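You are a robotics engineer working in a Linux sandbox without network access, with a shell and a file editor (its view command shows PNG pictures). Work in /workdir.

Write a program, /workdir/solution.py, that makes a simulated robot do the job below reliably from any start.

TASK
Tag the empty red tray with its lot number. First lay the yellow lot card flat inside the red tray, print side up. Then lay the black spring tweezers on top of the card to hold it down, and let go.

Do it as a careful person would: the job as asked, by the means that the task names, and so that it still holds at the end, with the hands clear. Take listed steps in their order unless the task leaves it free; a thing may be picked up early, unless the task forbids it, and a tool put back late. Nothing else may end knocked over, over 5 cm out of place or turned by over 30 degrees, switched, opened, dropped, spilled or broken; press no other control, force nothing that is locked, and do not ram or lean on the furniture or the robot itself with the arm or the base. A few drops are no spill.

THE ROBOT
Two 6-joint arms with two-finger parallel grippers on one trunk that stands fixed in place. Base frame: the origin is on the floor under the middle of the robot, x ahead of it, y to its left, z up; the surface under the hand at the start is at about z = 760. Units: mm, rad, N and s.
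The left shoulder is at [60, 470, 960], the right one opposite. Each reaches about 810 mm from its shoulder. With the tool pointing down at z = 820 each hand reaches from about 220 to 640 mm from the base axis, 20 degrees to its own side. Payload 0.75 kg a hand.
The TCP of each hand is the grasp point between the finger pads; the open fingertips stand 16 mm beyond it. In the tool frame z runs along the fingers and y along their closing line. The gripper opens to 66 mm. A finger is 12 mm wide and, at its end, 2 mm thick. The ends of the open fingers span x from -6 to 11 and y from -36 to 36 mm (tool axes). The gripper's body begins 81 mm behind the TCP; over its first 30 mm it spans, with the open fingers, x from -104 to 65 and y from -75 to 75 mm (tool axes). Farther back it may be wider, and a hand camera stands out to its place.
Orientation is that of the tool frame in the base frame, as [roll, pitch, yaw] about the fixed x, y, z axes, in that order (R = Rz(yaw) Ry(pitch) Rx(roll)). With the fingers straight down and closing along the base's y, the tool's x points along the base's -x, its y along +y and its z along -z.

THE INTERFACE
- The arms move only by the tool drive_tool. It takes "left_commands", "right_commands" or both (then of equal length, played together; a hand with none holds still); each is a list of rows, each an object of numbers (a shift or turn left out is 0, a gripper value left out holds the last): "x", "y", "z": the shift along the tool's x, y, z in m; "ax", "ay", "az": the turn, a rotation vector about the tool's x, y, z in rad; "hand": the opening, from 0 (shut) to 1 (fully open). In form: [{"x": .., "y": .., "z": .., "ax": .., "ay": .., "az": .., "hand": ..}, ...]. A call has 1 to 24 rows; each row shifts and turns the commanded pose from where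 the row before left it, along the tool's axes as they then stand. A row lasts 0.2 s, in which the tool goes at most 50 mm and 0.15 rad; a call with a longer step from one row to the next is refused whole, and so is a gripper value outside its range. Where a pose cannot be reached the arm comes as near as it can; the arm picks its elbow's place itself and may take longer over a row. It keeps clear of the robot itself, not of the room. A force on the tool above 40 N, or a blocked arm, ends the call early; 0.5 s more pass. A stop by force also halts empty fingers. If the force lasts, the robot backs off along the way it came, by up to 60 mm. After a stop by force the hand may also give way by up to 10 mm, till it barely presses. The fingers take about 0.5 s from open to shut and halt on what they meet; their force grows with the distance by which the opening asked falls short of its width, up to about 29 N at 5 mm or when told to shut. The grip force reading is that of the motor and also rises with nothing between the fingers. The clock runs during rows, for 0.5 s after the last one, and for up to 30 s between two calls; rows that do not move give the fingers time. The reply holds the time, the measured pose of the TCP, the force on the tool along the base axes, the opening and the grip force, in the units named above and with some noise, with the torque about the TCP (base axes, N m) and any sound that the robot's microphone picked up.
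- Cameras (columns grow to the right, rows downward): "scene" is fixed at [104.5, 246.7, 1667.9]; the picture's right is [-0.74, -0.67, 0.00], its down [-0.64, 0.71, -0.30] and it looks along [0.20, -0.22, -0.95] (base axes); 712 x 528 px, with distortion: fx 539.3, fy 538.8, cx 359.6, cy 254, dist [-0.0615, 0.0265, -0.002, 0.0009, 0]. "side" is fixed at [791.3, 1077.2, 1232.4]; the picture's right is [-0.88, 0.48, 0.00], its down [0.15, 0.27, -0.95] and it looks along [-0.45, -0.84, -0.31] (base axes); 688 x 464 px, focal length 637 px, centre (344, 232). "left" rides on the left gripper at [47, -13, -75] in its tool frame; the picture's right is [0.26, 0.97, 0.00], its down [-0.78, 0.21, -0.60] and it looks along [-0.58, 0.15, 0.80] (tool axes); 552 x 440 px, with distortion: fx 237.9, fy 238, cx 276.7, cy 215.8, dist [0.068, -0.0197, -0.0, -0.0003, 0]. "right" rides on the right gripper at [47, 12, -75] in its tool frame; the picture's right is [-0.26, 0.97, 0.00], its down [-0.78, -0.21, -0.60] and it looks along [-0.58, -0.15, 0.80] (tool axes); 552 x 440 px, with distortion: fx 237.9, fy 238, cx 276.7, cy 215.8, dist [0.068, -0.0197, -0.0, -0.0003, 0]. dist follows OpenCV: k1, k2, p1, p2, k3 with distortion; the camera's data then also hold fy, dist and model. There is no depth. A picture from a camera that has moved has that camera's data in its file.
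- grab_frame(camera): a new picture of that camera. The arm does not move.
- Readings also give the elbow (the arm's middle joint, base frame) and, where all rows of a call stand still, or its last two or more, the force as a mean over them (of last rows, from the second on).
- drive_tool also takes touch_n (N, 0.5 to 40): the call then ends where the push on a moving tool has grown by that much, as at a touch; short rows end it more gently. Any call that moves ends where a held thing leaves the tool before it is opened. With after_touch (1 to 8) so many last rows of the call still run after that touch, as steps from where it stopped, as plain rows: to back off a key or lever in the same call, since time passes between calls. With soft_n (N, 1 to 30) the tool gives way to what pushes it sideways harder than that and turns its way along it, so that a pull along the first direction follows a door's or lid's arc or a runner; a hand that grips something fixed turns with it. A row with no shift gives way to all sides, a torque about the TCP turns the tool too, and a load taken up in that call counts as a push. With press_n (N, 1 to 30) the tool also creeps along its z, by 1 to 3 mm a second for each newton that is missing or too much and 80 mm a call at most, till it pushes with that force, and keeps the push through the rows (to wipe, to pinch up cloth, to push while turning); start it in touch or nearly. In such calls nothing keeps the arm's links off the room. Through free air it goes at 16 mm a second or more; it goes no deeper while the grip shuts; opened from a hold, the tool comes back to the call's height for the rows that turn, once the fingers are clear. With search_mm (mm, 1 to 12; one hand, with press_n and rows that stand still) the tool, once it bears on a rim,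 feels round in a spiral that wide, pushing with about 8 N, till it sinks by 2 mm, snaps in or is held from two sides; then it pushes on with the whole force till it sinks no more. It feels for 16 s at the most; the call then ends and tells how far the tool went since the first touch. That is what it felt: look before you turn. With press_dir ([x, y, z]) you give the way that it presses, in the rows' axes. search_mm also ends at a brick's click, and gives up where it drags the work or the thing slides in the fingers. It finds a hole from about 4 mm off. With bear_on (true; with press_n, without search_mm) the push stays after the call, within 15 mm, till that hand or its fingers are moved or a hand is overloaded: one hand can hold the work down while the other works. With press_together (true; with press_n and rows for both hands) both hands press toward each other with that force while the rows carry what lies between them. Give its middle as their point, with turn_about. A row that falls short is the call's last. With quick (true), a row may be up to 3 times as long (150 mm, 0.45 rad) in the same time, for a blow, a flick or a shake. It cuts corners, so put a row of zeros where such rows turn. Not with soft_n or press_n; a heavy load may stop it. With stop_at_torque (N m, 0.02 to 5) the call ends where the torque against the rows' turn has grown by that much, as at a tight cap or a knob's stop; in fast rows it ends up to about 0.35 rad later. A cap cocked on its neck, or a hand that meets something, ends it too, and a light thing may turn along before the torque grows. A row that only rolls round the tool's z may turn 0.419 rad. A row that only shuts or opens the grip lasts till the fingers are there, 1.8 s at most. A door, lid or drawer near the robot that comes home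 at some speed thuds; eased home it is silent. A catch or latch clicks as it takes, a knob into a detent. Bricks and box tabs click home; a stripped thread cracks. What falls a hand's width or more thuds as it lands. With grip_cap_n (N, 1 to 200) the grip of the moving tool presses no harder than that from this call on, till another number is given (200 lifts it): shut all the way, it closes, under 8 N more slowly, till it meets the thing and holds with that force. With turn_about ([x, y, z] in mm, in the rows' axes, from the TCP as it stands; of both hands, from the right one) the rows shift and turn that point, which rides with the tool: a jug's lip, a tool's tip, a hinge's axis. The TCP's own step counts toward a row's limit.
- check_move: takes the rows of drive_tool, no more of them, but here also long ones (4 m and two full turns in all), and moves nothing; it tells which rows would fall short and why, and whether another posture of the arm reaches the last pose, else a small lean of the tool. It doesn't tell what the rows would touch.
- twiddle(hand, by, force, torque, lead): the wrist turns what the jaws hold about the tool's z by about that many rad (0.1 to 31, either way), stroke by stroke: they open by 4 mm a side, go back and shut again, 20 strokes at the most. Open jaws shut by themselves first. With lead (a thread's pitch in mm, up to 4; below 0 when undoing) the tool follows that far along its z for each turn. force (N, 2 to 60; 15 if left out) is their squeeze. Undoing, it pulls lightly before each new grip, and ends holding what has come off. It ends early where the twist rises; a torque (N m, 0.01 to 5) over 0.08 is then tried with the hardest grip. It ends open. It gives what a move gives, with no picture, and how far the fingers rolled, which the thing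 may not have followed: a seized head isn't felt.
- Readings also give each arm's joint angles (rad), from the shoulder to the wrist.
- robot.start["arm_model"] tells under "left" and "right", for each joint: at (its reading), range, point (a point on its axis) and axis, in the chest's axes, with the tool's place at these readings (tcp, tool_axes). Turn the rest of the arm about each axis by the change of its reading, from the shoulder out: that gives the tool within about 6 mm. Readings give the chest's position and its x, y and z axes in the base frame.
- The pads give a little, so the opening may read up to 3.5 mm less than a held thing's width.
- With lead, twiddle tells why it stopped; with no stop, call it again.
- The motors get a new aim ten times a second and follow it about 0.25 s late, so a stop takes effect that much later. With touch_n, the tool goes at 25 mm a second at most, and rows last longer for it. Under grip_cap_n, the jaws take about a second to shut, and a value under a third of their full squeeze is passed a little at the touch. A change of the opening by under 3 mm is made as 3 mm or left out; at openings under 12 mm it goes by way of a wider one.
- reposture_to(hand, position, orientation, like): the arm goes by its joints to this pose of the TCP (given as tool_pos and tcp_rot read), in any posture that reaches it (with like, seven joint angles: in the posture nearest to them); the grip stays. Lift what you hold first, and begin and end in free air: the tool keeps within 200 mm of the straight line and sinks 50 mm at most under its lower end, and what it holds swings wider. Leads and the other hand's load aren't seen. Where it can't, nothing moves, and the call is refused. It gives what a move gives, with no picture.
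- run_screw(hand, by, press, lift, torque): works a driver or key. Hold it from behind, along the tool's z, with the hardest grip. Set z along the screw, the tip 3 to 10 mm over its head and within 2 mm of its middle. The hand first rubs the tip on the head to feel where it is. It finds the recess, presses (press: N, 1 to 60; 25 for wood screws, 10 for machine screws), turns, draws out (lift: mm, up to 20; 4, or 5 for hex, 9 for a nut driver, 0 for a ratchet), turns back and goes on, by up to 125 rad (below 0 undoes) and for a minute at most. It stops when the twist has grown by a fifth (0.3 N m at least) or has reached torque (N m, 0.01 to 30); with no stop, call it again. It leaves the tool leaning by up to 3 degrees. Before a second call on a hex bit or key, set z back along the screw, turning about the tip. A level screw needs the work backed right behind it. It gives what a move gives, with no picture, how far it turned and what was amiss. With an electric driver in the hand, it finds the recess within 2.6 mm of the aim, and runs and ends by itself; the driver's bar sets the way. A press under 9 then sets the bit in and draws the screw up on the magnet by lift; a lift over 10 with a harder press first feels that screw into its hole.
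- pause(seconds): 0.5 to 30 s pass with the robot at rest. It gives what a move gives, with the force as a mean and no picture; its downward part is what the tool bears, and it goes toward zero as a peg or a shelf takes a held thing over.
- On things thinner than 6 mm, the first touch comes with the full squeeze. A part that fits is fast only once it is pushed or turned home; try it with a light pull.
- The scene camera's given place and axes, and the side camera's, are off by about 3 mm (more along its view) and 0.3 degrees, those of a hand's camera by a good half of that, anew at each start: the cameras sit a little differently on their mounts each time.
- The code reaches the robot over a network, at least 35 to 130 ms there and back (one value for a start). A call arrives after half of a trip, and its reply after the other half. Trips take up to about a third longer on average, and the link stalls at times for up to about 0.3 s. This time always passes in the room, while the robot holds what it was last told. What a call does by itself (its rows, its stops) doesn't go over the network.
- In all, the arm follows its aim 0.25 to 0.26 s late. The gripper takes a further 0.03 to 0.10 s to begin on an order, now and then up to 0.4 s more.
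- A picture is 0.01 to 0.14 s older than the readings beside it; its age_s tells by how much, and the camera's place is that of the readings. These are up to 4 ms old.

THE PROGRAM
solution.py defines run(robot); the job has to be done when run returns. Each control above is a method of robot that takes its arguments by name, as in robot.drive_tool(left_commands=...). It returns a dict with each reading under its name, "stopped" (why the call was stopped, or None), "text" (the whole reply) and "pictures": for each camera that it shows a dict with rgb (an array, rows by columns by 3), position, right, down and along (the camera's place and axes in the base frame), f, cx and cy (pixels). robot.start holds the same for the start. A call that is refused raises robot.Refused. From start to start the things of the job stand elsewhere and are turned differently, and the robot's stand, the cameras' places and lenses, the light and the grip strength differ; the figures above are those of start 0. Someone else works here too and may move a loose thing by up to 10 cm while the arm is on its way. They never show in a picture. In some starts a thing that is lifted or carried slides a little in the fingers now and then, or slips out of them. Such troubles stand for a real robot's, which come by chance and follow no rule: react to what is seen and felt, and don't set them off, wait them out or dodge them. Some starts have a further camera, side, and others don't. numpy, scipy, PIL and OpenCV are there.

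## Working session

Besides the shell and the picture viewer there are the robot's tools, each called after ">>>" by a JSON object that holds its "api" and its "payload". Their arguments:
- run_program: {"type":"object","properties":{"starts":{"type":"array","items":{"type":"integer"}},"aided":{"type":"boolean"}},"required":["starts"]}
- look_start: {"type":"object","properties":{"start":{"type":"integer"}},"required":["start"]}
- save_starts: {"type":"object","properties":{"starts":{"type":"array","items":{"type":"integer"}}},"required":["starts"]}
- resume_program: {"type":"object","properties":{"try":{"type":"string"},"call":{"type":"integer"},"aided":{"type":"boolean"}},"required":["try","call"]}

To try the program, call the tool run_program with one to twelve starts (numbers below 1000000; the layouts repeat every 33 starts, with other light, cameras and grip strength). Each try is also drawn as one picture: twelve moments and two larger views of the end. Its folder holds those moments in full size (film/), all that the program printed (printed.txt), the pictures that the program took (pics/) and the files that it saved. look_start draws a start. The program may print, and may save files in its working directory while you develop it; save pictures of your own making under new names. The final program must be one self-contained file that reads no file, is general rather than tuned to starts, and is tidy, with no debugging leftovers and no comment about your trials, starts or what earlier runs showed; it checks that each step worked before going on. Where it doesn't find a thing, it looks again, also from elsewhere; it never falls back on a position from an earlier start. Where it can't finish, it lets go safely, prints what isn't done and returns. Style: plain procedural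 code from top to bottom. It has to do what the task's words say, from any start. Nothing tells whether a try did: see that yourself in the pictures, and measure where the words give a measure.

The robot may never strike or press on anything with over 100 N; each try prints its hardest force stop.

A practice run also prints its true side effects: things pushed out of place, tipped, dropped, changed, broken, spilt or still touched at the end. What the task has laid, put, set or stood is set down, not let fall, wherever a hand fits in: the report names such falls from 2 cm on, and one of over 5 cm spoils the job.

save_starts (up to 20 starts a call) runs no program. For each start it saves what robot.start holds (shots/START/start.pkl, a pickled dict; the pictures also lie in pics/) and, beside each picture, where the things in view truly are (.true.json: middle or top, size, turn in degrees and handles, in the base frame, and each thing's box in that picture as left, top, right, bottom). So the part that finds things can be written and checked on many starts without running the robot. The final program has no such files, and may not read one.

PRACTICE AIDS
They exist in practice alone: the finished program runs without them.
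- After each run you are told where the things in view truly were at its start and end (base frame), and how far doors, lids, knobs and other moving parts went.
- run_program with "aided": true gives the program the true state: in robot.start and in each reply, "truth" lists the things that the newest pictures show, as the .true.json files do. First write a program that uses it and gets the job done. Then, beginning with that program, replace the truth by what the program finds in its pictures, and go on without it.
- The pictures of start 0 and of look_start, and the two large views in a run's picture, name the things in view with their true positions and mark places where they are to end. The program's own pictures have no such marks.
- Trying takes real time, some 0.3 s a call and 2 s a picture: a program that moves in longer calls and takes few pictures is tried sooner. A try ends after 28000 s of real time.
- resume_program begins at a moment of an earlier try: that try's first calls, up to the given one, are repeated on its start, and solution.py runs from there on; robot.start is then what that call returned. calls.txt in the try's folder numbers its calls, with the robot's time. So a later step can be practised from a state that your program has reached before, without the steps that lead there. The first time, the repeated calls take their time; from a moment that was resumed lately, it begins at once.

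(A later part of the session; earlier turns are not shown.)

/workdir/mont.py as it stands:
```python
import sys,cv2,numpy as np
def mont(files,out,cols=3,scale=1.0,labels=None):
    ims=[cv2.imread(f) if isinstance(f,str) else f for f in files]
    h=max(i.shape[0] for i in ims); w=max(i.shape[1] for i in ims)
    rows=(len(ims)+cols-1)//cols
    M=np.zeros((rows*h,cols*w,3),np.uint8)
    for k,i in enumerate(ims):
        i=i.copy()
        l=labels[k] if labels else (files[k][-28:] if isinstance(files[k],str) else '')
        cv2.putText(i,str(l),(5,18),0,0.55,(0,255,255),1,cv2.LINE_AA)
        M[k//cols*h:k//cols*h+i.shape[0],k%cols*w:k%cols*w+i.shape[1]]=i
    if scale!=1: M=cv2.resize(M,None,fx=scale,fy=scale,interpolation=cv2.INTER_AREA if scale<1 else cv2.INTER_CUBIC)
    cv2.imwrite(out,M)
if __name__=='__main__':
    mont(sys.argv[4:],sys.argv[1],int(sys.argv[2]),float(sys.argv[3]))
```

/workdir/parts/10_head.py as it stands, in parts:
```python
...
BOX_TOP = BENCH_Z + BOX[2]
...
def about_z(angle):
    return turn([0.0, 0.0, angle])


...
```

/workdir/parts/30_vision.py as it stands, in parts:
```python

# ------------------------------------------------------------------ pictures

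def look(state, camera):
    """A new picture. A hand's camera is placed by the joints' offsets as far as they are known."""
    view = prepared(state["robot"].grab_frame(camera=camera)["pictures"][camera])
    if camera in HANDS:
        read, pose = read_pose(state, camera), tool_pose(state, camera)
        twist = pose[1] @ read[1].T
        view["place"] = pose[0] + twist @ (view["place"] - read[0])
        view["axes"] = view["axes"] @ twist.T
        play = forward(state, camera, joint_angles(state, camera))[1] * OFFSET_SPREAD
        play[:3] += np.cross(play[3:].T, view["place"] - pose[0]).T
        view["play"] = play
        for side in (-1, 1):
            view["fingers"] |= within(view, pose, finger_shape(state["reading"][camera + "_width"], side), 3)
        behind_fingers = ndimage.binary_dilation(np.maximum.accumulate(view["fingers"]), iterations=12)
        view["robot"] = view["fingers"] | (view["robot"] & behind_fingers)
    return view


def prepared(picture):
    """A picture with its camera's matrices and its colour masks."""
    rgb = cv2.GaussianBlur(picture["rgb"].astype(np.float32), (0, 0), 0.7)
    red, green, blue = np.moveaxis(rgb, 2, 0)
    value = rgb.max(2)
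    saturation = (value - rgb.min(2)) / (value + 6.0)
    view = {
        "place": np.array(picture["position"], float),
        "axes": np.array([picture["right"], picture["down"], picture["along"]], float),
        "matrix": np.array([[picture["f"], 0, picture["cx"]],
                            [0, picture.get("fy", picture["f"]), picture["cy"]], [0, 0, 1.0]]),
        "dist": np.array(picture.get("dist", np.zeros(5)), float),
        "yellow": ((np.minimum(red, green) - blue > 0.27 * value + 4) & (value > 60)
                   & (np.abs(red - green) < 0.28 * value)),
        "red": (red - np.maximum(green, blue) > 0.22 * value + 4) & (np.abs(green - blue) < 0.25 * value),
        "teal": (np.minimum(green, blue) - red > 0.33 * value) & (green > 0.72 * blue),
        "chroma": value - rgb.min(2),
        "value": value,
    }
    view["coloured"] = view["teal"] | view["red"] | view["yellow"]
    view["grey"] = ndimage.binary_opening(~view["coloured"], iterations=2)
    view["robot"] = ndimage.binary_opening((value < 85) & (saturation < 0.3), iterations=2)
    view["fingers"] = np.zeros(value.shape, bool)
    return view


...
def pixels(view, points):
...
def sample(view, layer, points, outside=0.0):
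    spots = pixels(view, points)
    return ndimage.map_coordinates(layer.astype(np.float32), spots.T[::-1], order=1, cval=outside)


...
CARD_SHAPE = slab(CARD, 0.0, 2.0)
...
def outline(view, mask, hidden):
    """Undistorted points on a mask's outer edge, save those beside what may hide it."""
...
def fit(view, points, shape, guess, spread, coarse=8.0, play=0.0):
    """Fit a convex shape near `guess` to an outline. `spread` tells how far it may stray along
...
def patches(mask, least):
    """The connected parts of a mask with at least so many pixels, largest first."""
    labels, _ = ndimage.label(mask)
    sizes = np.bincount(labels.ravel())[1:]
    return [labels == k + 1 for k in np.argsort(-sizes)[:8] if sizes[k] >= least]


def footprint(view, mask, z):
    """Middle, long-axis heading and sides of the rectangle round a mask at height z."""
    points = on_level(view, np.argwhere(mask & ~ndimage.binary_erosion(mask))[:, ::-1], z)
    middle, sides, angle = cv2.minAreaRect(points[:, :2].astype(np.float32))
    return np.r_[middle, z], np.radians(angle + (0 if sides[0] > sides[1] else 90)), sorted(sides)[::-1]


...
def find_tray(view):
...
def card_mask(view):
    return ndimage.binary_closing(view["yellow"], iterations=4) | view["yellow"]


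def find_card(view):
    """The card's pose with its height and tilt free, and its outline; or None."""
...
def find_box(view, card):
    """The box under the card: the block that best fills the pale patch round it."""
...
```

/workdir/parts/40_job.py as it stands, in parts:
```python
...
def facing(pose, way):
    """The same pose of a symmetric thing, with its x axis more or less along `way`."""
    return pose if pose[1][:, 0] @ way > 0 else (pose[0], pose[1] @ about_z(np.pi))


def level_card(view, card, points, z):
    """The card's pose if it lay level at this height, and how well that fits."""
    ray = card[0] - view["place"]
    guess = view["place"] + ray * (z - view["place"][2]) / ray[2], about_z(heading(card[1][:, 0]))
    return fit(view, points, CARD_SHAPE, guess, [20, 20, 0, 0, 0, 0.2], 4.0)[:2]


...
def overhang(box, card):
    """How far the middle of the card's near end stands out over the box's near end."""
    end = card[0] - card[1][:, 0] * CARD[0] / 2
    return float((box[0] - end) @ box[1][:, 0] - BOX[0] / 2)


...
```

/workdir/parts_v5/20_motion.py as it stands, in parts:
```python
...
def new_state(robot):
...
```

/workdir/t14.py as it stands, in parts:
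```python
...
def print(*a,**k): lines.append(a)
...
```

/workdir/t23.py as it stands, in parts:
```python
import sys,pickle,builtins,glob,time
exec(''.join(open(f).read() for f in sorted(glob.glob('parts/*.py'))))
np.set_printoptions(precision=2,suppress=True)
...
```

View /workdir/runs/029_start180/film.png

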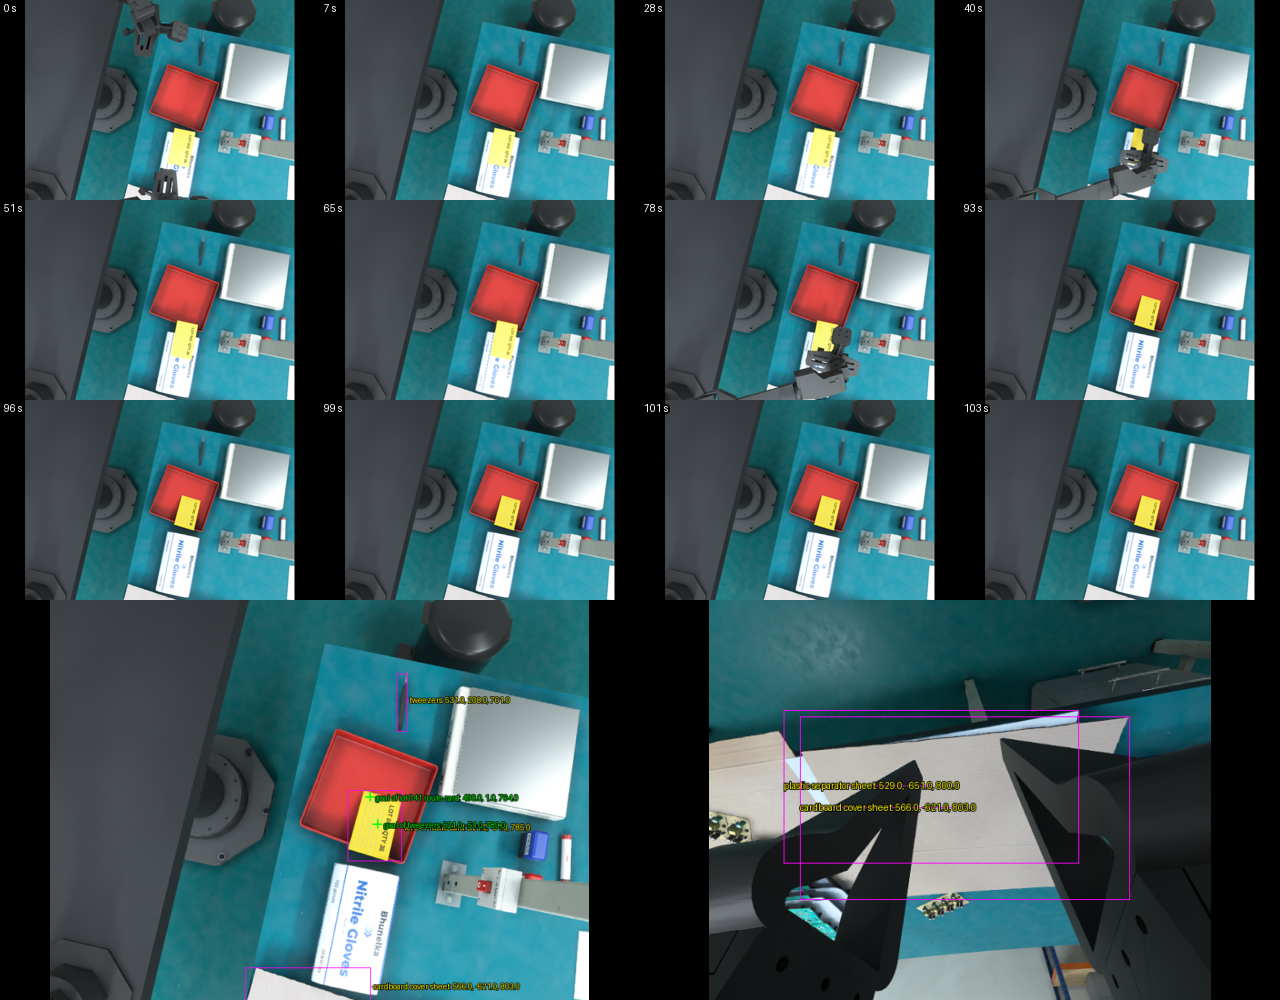

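```bash
cd /workdir && export OMP_NUM_THREADS=1 OPENBLAS_NUM_THREADS=1 && cat > t24.py <<'E'
import sys,pickle,builtins,glob,time
exec(''.join(open(f).read() for f in sorted(glob.glob('parts/*.py'))))
np.set_printoptions(precision=2,suppress=True)
from mont import mont
D=pickle.load(open('runs/029_start180/log.pkl','rb'))
class R:
    def grab_frame(s,camera): return s.reply
ims=[]
for k,l in enumerate(D['log'][:13]):
    if l['call']!='grab_frame': continue
    cam=l['args']['camera']; r=R(); r.start=D['start']; r.reply=l['r']; st=new_state(r); st['reading']=l['last']
    v=look(st,cam); im=l['r']['pictures'][cam]['rgb'][:,:,::-1].copy()
    for mask in patches(card_mask(v),400):
        middle,yaw,sides=footprint(v,mask,793); pts=outline(v,mask,v['robot'])
        pose,share,_=fit(v,pts,CARD_SHAPE,(middle,about_z(yaw)),[30,30,40,0.05,0.05,0.4]); print(k+1,cam,middle,sides,share,pose[0])
        for p in pixels(v,v['place']+np.c_[pts,np.ones(len(pts))]@v['axes']*100): im[int(p[1]),int(p[0])]=(255,0,255)
    if cam=='scene':
        c=pixels(v,np.array([520,-200,826.]))[0].astype(int); im=cv2.resize(im[max(0,c[1]-88):c[1]+88,c[0]-110:c[0]+110],(552,440),interpolation=cv2.INTER_NEAREST)
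    ims.append(im)
mont(ims,'v/a.png',3,0.8)
E
python3 t24.py
```

```text
6 left [972.56 176.59 793.  ] [140.0879364013672, 89.0303955078125] 0.91 [956.85 182.82 802.6 ]
9 left [947.45 169.02 793.  ] [129.25157165527344, 88.66512298583984] 0.9222222222222223 [956.08 172.18 788.17]
12 right [ 557.46 -197.98  793.  ] [148.85794067382812, 94.9168930053711] 0.9604743083003953 [ 524.22 -189.25  836.22]
12 right [1015.26  144.95  793.  ] [89.13321685791016, 35.6773796081543] 0.9761904761904762 [1032.68  175.81  784.94]
```

View /workdir/v/a.png

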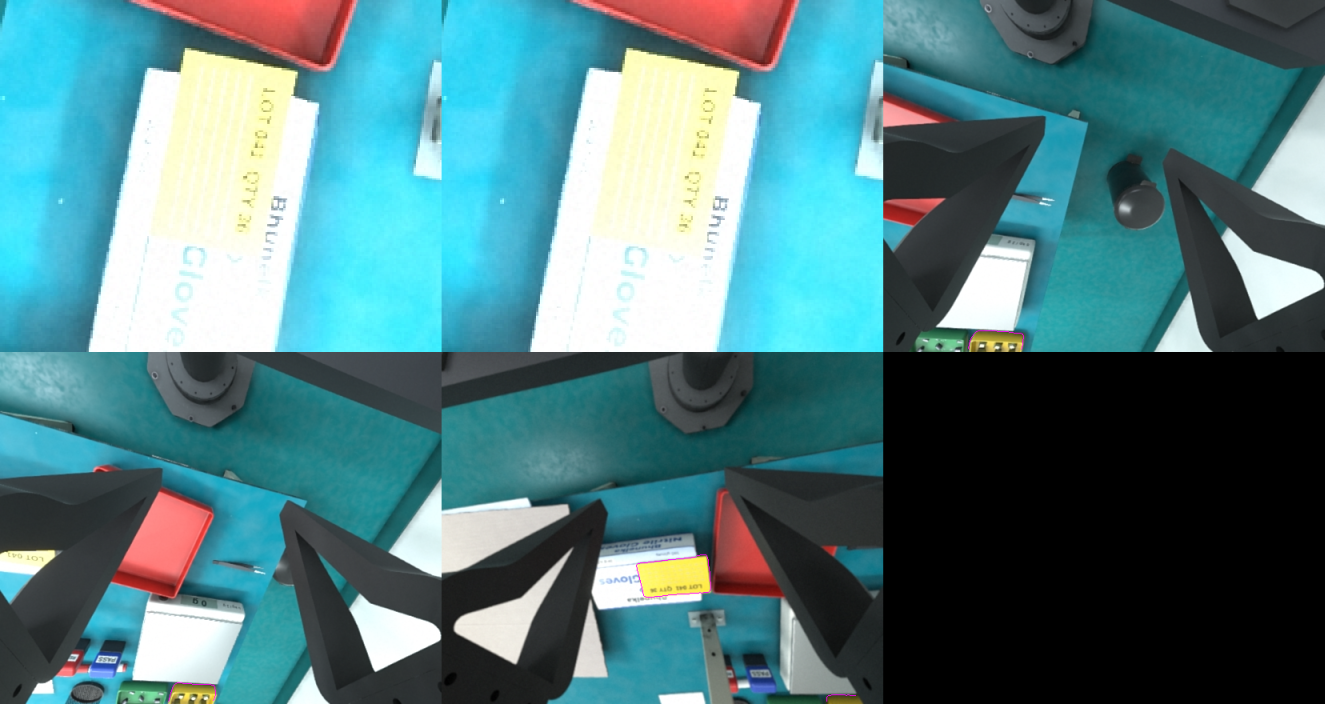

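>>> {"api": "save_starts", "payload": {"starts": [180,1000,1001,1002,1003,1004,1005,1006,1007,1008,1009,1010,1011,1012,1013,1014,1015,1016,1017,1018]}}

```text
shots/180: start.pkl, pics/000_scene.true.json, pics/000_right.true.json, pics/000_left.true.json, pics/000_side.true.json
shots/1000: start.pkl, pics/000_scene.true.json, pics/000_right.true.json, pics/000_left.true.json, pics/000_side.true.json
shots/1001: start.pkl, pics/000_scene.true.json, pics/000_right.true.json, pics/000_left.true.json, pics/000_side.true.json
shots/1002: start.pkl, pics/000_scene.true.json, pics/000_right.true.json, pics/000_left.true.json, pics/000_side.true.json
shots/1003: start.pkl, pics/000_scene.true.json, pics/000_right.true.json, pics/000_left.true.json, pics/000_side.true.json
shots/1004: start.pkl, pics/000_scene.true.json, pics/000_right.true.json, pics/000_left.true.json, pics/000_side.true.json
shots/1005: start.pkl, pics/000_scene.true.json, pics/000_right.true.json, pics/000_left.true.json, pics/000_side.true.json
shots/1006: start.pkl, pics/000_scene.true.json, pics/000_right.true.json, pics/000_left.true.json, pics/000_side.true.json
shots/1007: start.pkl, pics/000_scene.true.json, pics/000_right.true.json, pics/000_left.true.json, pics/000_side.true.json
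shots/1008: start.pkl, pics/000_scene.true.json, pics/000_right.true.json, pics/000_left.true.json, pics/000_side.true.json
shots/1009: start.pkl, pics/000_scene.true.json, pics/000_right.true.json, pics/000_left.true.json, pics/000_side.true.json
shots/1010: start.pkl, pics/000_scene.true.json, pics/000_right.true.json, pics/000_left.true.json, pics/000_side.true.json
shots/1011: start.pkl, pics/000_scene.true.json, pics/000_right.true.json, pics/000_left.true.json, pics/000_side.true.json
shots/1012: start.pkl, pics/000_scene.true.json, pics/000_right.true.json, pics/000_left.true.json, pics/000_side.true.json
shots/1013: start.pkl, pics/000_scene.true.json, pics/000_right.true.json, pics/000_left.true.json, pics/000_side.true.json
shots/1014: start.pkl, pics/000_scene.true.json, pics/000_right.true.json, pics/000_left.true.json, pics/000_side.true.json
shots/1015: start.pkl, pics/000_scene.true.json, pics/000_right.true.json, pics/000_left.true.json, pics/000_side.true.json
shots/1016: start.pkl, pics/000_scene.true.json, pics/000_right.true.json, pics/000_left.true.json, pics/000_side.true.json
shots/1017: start.pkl, pics/000_scene.true.json, pics/000_right.true.json, pics/000_left.true.json, pics/000_side.true.json
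shots/1018: start.pkl, pics/000_scene.true.json, pics/000_right.true.json, pics/000_left.true.json, pics/000_side.true.json
```

```bash
cd /workdir && ls shots | wc -l; ls shots/180 shots/180/pics; python3 -c "
import json;d=json.load(open('shots/180/pics/000_scene.true.json'));print(json.dumps(d)[:900])"
```

```text
60
shots/180:
pics
start.pkl

shots/180/pics:
000_left.json
000_left.png
000_left.true.json
000_right.json
000_right.png
000_right.true.json
000_scene.json
000_scene.png
000_scene.true.json
000_side.json
000_side.png
000_side.true.json
{"time_s": 0.0, "things": [{"name": "lot 041 route card", "centre": [520.0, -183.0, 827.0], "size": [127.0, 76.0, 2.0], "yaw": -90.0, "tilt": 0, "foot_top_z": [826.0, 828.0], "box": [377, 337, 451, 443]}, {"name": "red reject tray", "top": [498.0, 1.0, 764.0], "size": [202.0, 192.0], "yaw": -9.0}, {"name": "tweezers", "centre": [531.0, 208.0, 761.0], "size": [122.0, 10.0, 2.0], "yaw": 94.0, "tilt": 0, "foot_top_z": [760.0, 762.0], "box": [458, 97, 471, 173]}, {"name": "box of nitrile gloves", "centre": [520.0, -243.0, 793.0], "size": [215.0, 122.0, 66.0], "yaw": -90.0, "tilt": 0, "foot_top_z": [760.0, 826.0], "box": [354, 347, 462, 522]}, {"name": "bench lamp switch", "centre": [642.0, -130.0, 1090.0], "handles": [[640.0, -130.0, 1099.0], [636.0, -130.0, 1083.0]], "moves": "turns", "axis": [0.0, 1.0, 0.0], "pivot": [642.0, -130.0, 1090.0], "now": 12.0, "shut_open": [-12.0, 12.0], "box": 
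```

>>> {"api": "save_starts", "payload": {"starts": [1019,1020,1021,1022,1023,1024,1025,1026,1027,1028,1029,1030,1031,1032,1033,1034,1035,1036,1037,1038]}}

```text
shots/1019: start.pkl, pics/000_scene.true.json, pics/000_right.true.json, pics/000_left.true.json, pics/000_side.true.json
shots/1020: start.pkl, pics/000_scene.true.json, pics/000_right.true.json, pics/000_left.true.json, pics/000_side.true.json
shots/1021: start.pkl, pics/000_scene.true.json, pics/000_right.true.json, pics/000_left.true.json, pics/000_side.true.json
shots/1022: start.pkl, pics/000_scene.true.json, pics/000_right.true.json, pics/000_left.true.json, pics/000_side.true.json
shots/1023: start.pkl, pics/000_scene.true.json, pics/000_right.true.json, pics/000_left.true.json, pics/000_side.true.json
shots/1024: start.pkl, pics/000_scene.true.json, pics/000_right.true.json, pics/000_left.true.json, pics/000_side.true.json
shots/1025: start.pkl, pics/000_scene.true.json, pics/000_right.true.json, pics/000_left.true.json, pics/000_side.true.json
shots/1026: start.pkl, pics/000_scene.true.json, pics/000_right.true.json, pics/000_left.true.json, pics/000_side.true.json
shots/1027: start.pkl, pics/000_scene.true.json, pics/000_right.true.json, pics/000_left.true.json, pics/000_side.true.json
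shots/1028: start.pkl, pics/000_scene.true.json, pics/000_right.true.json, pics/000_left.true.json, pics/000_side.true.json
shots/1029: start.pkl, pics/000_scene.true.json, pics/000_right.true.json, pics/000_left.true.json, pics/000_side.true.json
shots/1030: start.pkl, pics/000_scene.true.json, pics/000_right.true.json, pics/000_left.true.json, pics/000_side.true.json
shots/1031: start.pkl, pics/000_scene.true.json, pics/000_right.true.json, pics/000_left.true.json, pics/000_side.true.json
shots/1032: start.pkl, pics/000_scene.true.json, pics/000_right.true.json, pics/000_left.true.json, pics/000_side.true.json
shots/1033: start.pkl, pics/000_scene.true.json, pics/000_right.true.json, pics/000_left.true.json, pics/000_side.true.json
shots/1034: start.pkl, pics/000_scene.true.json, pics/000_right.true.json, pics/000_left.true.json, pics/000_side.true.json
shots/1035: start.pkl, pics/000_scene.true.json, pics/000_right.true.json, pics/000_left.true.json, pics/000_side.true.json
shots/1036: start.pkl, pics/000_scene.true.json, pics/000_right.true.json, pics/000_left.true.json, pics/000_side.true.json
shots/1037: start.pkl, pics/000_scene.true.json, pics/000_right.true.json, pics/000_left.true.json, pics/000_side.true.json
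shots/1038: start.pkl, pics/000_scene.true.json, pics/000_right.true.json, pics/000_left.true.json, pics/000_side.true.json
```

>>> {"api": "save_starts", "payload": {"starts": [1039,1040,1041,1042,1043,1044,1045,1046,1047,1048,1049,1050,1051,1052,1053,1054,1055,1056,1057,1058]}}

```text
shots/1039: start.pkl, pics/000_scene.true.json, pics/000_right.true.json, pics/000_left.true.json, pics/000_side.true.json
shots/1040: start.pkl, pics/000_scene.true.json, pics/000_right.true.json, pics/000_left.true.json, pics/000_side.true.json
shots/1041: start.pkl, pics/000_scene.true.json, pics/000_right.true.json, pics/000_left.true.json, pics/000_side.true.json
shots/1042: start.pkl, pics/000_scene.true.json, pics/000_right.true.json, pics/000_left.true.json, pics/000_side.true.json
shots/1043: start.pkl, pics/000_scene.true.json, pics/000_right.true.json, pics/000_left.true.json, pics/000_side.true.json
shots/1044: start.pkl, pics/000_scene.true.json, pics/000_right.true.json, pics/000_left.true.json, pics/000_side.true.json
shots/1045: start.pkl, pics/000_scene.true.json, pics/000_right.true.json, pics/000_left.true.json, pics/000_side.true.json
shots/1046: start.pkl, pics/000_scene.true.json, pics/000_right.true.json, pics/000_left.true.json, pics/000_side.true.json
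shots/1047: start.pkl, pics/000_scene.true.json, pics/000_right.true.json, pics/000_left.true.json, pics/000_side.true.json
shots/1048: start.pkl, pics/000_scene.true.json, pics/000_right.true.json, pics/000_left.true.json, pics/000_side.true.json
shots/1049: start.pkl, pics/000_scene.true.json, pics/000_right.true.json, pics/000_left.true.json, pics/000_side.true.json
shots/1050: start.pkl, pics/000_scene.true.json, pics/000_right.true.json, pics/000_left.true.json, pics/000_side.true.json
shots/1051: start.pkl, pics/000_scene.true.json, pics/000_right.true.json, pics/000_left.true.json, pics/000_side.true.json
shots/1052: start.pkl, pics/000_scene.true.json, pics/000_right.true.json, pics/000_left.true.json, pics/000_side.true.json
shots/1053: start.pkl, pics/000_scene.true.json, pics/000_right.true.json, pics/000_left.true.json, pics/000_side.true.json
shots/1054: start.pkl, pics/000_scene.true.json, pics/000_right.true.json, pics/000_left.true.json, pics/000_side.true.json
shots/1055: start.pkl, pics/000_scene.true.json, pics/000_right.true.json, pics/000_left.true.json, pics/000_side.true.json
shots/1056: start.pkl, pics/000_scene.true.json, pics/000_right.true.json, pics/000_left.true.json, pics/000_side.true.json
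shots/1057: start.pkl, pics/000_scene.true.json, pics/000_right.true.json, pics/000_left.true.json, pics/000_side.true.json
shots/1058: start.pkl, pics/000_scene.true.json, pics/000_right.true.json, pics/000_left.true.json, pics/000_side.true.json
```

>>> {"api": "save_starts", "payload": {"starts": [1059,1060,1061,1062,1063,1064,1065,1066,1067,1068,1069,1070,1071,1072,1073,1074,1075,1076,1077,1078]}}

```text
shots/1059: start.pkl, pics/000_scene.true.json, pics/000_right.true.json, pics/000_left.true.json, pics/000_side.true.json
shots/1060: start.pkl, pics/000_scene.true.json, pics/000_right.true.json, pics/000_left.true.json, pics/000_side.true.json
shots/1061: start.pkl, pics/000_scene.true.json, pics/000_right.true.json, pics/000_left.true.json, pics/000_side.true.json
shots/1062: start.pkl, pics/000_scene.true.json, pics/000_right.true.json, pics/000_left.true.json, pics/000_side.true.json
shots/1063: start.pkl, pics/000_scene.true.json, pics/000_right.true.json, pics/000_left.true.json, pics/000_side.true.json
shots/1064: start.pkl, pics/000_scene.true.json, pics/000_right.true.json, pics/000_left.true.json, pics/000_side.true.json
shots/1065: start.pkl, pics/000_scene.true.json, pics/000_right.true.json, pics/000_left.true.json, pics/000_side.true.json
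shots/1066: start.pkl, pics/000_scene.true.json, pics/000_right.true.json, pics/000_left.true.json, pics/000_side.true.json
shots/1067: start.pkl, pics/000_scene.true.json, pics/000_right.true.json, pics/000_left.true.json, pics/000_side.true.json
shots/1068: start.pkl, pics/000_scene.true.json, pics/000_right.true.json, pics/000_left.true.json, pics/000_side.true.json
shots/1069: start.pkl, pics/000_scene.true.json, pics/000_right.true.json, pics/000_left.true.json, pics/000_side.true.json
shots/1070: start.pkl, pics/000_scene.true.json, pics/000_right.true.json, pics/000_left.true.json, pics/000_side.true.json
shots/1071: start.pkl, pics/000_scene.true.json, pics/000_right.true.json, pics/000_left.true.json, pics/000_side.true.json
shots/1072: start.pkl, pics/000_scene.true.json, pics/000_right.true.json, pics/000_left.true.json, pics/000_side.true.json
shots/1073: start.pkl, pics/000_scene.true.json, pics/000_right.true.json, pics/000_left.true.json, pics/000_side.true.json
shots/1074: start.pkl, pics/000_scene.true.json, pics/000_right.true.json, pics/000_left.true.json, pics/000_side.true.json
shots/1075: start.pkl, pics/000_scene.true.json, pics/000_right.true.json, pics/000_left.true.json, pics/000_side.true.json
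shots/1076: start.pkl, pics/000_scene.true.json, pics/000_right.true.json, pics/000_left.true.json, pics/000_side.true.json
shots/1077: start.pkl, pics/000_scene.true.json, pics/000_right.true.json, pics/000_left.true.json, pics/000_side.true.json
shots/1078: start.pkl, pics/000_scene.true.json, pics/000_right.true.json, pics/000_left.true.json, pics/000_side.true.json
```

>>> {"api": "save_starts", "payload": {"starts": [1079,1080,1081,1082,1083,1084,1085,1086,1087,1088,1089,1090,1091,1092,1093,1094,1095,1096,1097,1098]}}

```text
shots/1079: start.pkl, pics/000_scene.true.json, pics/000_right.true.json, pics/000_left.true.json, pics/000_side.true.json
shots/1080: start.pkl, pics/000_scene.true.json, pics/000_right.true.json, pics/000_left.true.json, pics/000_side.true.json
shots/1081: start.pkl, pics/000_scene.true.json, pics/000_right.true.json, pics/000_left.true.json, pics/000_side.true.json
shots/1082: start.pkl, pics/000_scene.true.json, pics/000_right.true.json, pics/000_left.true.json, pics/000_side.true.json
shots/1083: start.pkl, pics/000_scene.true.json, pics/000_right.true.json, pics/000_left.true.json, pics/000_side.true.json
shots/1084: start.pkl, pics/000_scene.true.json, pics/000_right.true.json, pics/000_left.true.json, pics/000_side.true.json
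shots/1085: start.pkl, pics/000_scene.true.json, pics/000_right.true.json, pics/000_left.true.json, pics/000_side.true.json
shots/1086: start.pkl, pics/000_scene.true.json, pics/000_right.true.json, pics/000_left.true.json, pics/000_side.true.json
shots/1087: start.pkl, pics/000_scene.true.json, pics/000_right.true.json, pics/000_left.true.json, pics/000_side.true.json
shots/1088: start.pkl, pics/000_scene.true.json, pics/000_right.true.json, pics/000_left.true.json, pics/000_side.true.json
shots/1089: start.pkl, pics/000_scene.true.json, pics/000_right.true.json, pics/000_left.true.json, pics/000_side.true.json
shots/1090: start.pkl, pics/000_scene.true.json, pics/000_right.true.json, pics/000_left.true.json, pics/000_side.true.json
shots/1091: start.pkl, pics/000_scene.true.json, pics/000_right.true.json, pics/000_left.true.json, pics/000_side.true.json
shots/1092: start.pkl, pics/000_scene.true.json, pics/000_right.true.json, pics/000_left.true.json, pics/000_side.true.json
shots/1093: start.pkl, pics/000_scene.true.json, pics/000_right.true.json, pics/000_left.true.json, pics/000_side.true.json
shots/1094: start.pkl, pics/000_scene.true.json, pics/000_right.true.json, pics/000_left.true.json, pics/000_side.true.json
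shots/1095: start.pkl, pics/000_scene.true.json, pics/000_right.true.json, pics/000_left.true.json, pics/000_side.true.json
shots/1096: start.pkl, pics/000_scene.true.json, pics/000_right.true.json, pics/000_left.true.json, pics/000_side.true.json
shots/1097: start.pkl, pics/000_scene.true.json, pics/000_right.true.json, pics/000_left.true.json, pics/000_side.true.json
shots/1098: start.pkl, pics/000_scene.true.json, pics/000_right.true.json, pics/000_left.true.json, pics/000_side.true.json
```

```bash
cd /workdir && export OMP_NUM_THREADS=1 OPENBLAS_NUM_THREADS=1 && cat > mkset2.py <<'E'
# scene pictures with the card on the box: saved starts, and first surveys of runs
import glob,pickle,json,numpy as np
S=[]
for d in sorted(glob.glob('shots/*')):
    st=pickle.load(open(d+'/start.pkl','rb')); T=json.load(open(d+'/pics/000_scene.true.json'))['things']
    S.append(dict(name=d[6:],pic=st['pictures']['scene'],T=T,parked=False))
seen=set()
for d in sorted(glob.glob('runs/*_start*'))[::-1]:
    n=d.split('start')[1]
    if n in seen: continue
    try: D=pickle.load(open(d+'/log.pkl','rb'))
    except: continue
    for l in D['log'][:4]:
        if l['call']=='grab_frame' and l['args']['camera']=='scene' and 'truth' in l['r'] and l['r'].get('clock',0)<15:
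            S.append(dict(name=d[5:],pic=l['r']['pictures']['scene'],T=l['r']['truth'],parked=True)); seen.add(n); break
pickle.dump(S,open('set2.pkl','wb')); print(len(S),len(seen))
E
python3 mkset2.py; cat > t25.py <<'E'
import sys,pickle,builtins,glob,time
exec(''.join(open(f).read() for f in sorted(glob.glob('parts/*.py'))))
np.set_printoptions(precision=2,suppress=True,linewidth=200)
S=pickle.load(open('set2.pkl','rb')); R=[]
for s in S:
    c=[t for t in s['T'] if 'route' in t['name']]
    if not c or c[0]['centre'][2]<820: continue
    c=np.array(c[0]['centre']); v=prepared(s['pic']); rgb=cv2.GaussianBlur(s['pic']['rgb'].astype(np.float32),(0,0),0.7)
    def reg(x0,x1,y0,y1):
        P=np.array([[c[0]+x,c[1]+y,827] for x in np.linspace(x0,x1,12) for y in np.linspace(y0,y1,12)])
        a=np.stack([sample(v,rgb[...,k],P) for k in range(3)],1); a=a[a.max(1)>110]
        return np.median(a,0) if len(a)>20 else np.full(3,np.nan)
    a,b=reg(-28,15,-52,52),reg(-52,52,-155,-80)
    R.append((min(a[:2])-a[2],min(b[:2])-b[2],s['name'],a,b))
R=[r for r in R if np.isfinite(r[0])]
print(len(R))
for r in sorted(R,key=lambda r:r[0]/r[3].max())[:12]: print(r[2],'card',r[3],'box',r[4])
print()
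for r in sorted([r for r in R if np.isfinite(r[1])],key=lambda r:-r[1])[:6]: print(r[2],'card',r[3],'box',r[4])
print(np.percentile([r[3].max() for r in R],[0,5,50,95]))
E
python3 t25.py
```

```text
Traceback (most recent call last):
  File "/workdir/mkset2.py", line 13, in <module>
    for l in D['log'][:4]:
             ~^^^^^^^
TypeError: list indices must be integers or slices, not str
Traceback (most recent call last):
  File "/workdir/t25.py", line 4, in <module>
    S=pickle.load(open('set2.pkl','rb')); R=[]
                  ~~~~^^^^^^^^^^^^^^^^^
FileNotFoundError: [Errno 2] No such file or directory: 'set2.pkl'
```

```bash
cd /workdir && export OMP_NUM_THREADS=1 OPENBLAS_NUM_THREADS=1 && sed -i "s/    try: D=pickle.load(open(d+'\/log.pkl','rb'))/    try: D=pickle.load(open(d+'\/log.pkl','rb')); D['log']/" mkset2.py && python3 mkset2.py && python3 t25.py; nproc
```

```text
208 68
207
029_start180 card [254.29 254.18 216.29] box [253.98 254.31 254.44]
180 card [254.03 254.09 207.77] box [244.52 253.42 253.8 ]
1028 card [224.   254.46 146.25] box [224.57 254.54 254.66]
1090 card [221.69 238.32 136.2 ] box [220.5  237.42 246.37]
1091 card [254.26 254.57 158.7 ] box [254.32 254.68 254.73]
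027_start131 card [254.62 254.6  158.32] box [254.41 254.57 254.68]
1039 card [253.85 253.78 157.4 ] box [218.77 218.23 216.71]
1098 card [244.99 254.47 144.66] box [243.71 254.06 254.33]
33 card [213.49 220.02 125.58] box [212.68 221.63 228.83]
1019 card [254.32 249.81 146.67] box [254.34 249.46 242.54]
20 card [251.19 254.23 143.54] box [236.17 244.33 251.34]
029_start167 card [243.61 249.96 137.5 ] box [244.62 250.76 254.07]

1043 card [249.8  227.52  96.64] box [253.58 242.4  234.83]
1009 card [253.88 230.84 113.34] box [253.71 236.74 229.19]
1019 card [254.32 249.81 146.67] box [254.34 249.46 242.54]
029_start151 card [243.43 224.6   90.46] box [252.66 248.62 242.37]
3 card [252.41 239.66 100.05] box [254.17 252.97 246.79]
017_start51 card [228.52 206.99  77.91] box [238.99 235.32 230.12]
[156.62 182.03 240.01 254.28]
1
```

```bash
cd /workdir && export OMP_NUM_THREADS=1 OPENBLAS_NUM_THREADS=1 && python3 - <<'E'
p='parts/30_vision.py'
s=open(p).read()
s=s.replace('''    saturation = (value - rgb.min(2)) / (value + 6.0)
''','''    saturation = (value - rgb.min(2)) / (value + 6.0)
    yellowness, least = np.minimum(red, green) - blue, 0.27 * value + 4
    bleached = np.clip(0.55 * ndimage.maximum_filter(yellowness, 11), 15, least)      # glare leaves less of it
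''')
s=s.replace('''        "yellow": ((np.minimum(red, green) - blue > 0.27 * value + 4) & (value > 60)
                   & (np.abs(red - green) < 0.28 * value)),''','''        "yellow": ((yellowness > np.where(value > 242, bleached, least)) & (value > 60)
                   & (np.abs(red - green) < 0.28 * value)),''')
open(p,'w').write(s)
E
cat > t26.py <<'E'
import sys,pickle,builtins,glob,time
src=''.join(open(f).read() for f in sorted(glob.glob('parts/*.py')))
exec(src)
def print(*a,**k): pass
P=builtins.print
np.set_printoptions(precision=1,suppress=True,linewidth=200)
S=pickle.load(open('set2.pkl','rb')); R=[]
for s in S:
    if len(sys.argv)>1 and s['name'] not in sys.argv[1:]: continue
    c=[t for t in s['T'] if 'route' in t['name']]; tr=[t for t in s['T'] if 'tray' in t['name'] and 'top' in t]
    v=prepared(s['pic']); msg=[]
    tray=find_tray(v)
    if tray is None: msg.append('no tray')
    elif tr and np.linalg.norm(tray[0][:2]-tr[0]['top'][:2])>11: msg.append('tray off %s'%(tray[0]-tr[0]['top']))
    f=find_card(v)
    if f is None: msg.append('no card')
    elif c:
        card,sh=level_card(v,*f,BOX_TOP); e=card[0]-c[0]['centre']
        if np.linalg.norm(e[:2])>11: msg.append('card off %s'%e)
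        box=find_box(v,card)
        if box is None: msg.append('no box')
        else:
            box=facing(box,np.array([0,-1.,0])); oh=overhang(box,facing(card,box[1][:,0])); R.append(oh)
            if abs(oh-17)>5: msg.append('overhang %.1f'%oh)
    if msg or len(sys.argv)>1: P(s['name'],'parked' if s['parked'] else '',msg)
P(len(R),np.mean(R),np.std(R))
E
time python3 t26.py
```

```text
1  ['overhang -37.5']
10  ['overhang -0.0']
1001  ['tray off [11.9  3.4 -4. ]', 'card off [11.5  4.5 -1. ]']
1004  ['tray off [10.   6.9 -4. ]']
1011  ['tray off [ -8.5 -10.   -4. ]']
1031  ['overhang 10.3']
1032  ['overhang -36.0']
1035  ['tray off [11.7 -0.8 -4. ]', 'card off [11.7 -1.5 -1. ]']
1041  ['overhang 23.1']
1042  ['overhang -8.9']
1044  ['overhang -4.0']
1047  ['overhang -44.0']
1056  ['overhang -153.0']
1079  ['no box']
1092  ['overhang -64.0']
1093  ['overhang -52.0']
1095  ['tray off [ 4.7 13.8 -4. ]']
11  ['overhang -32.6']
20  ['no card']
22  ['tray off [ -3.2 -23.2  -4. ]', 'overhang -43.5']
24  ['overhang -12.0']
26  ['card off [-11.4  -1.4  -1. ]']
5  ['overhang -30.6']
7  ['overhang -9.5']
029_start150 parked ['card off [-1.3 12.2 -1. ]']
023_start50 parked ['overhang 85.0']
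206 14.908472839061675 17.829054131059166
real	1m37.567s
user	1m38.380s
sys	0m1.101s
```

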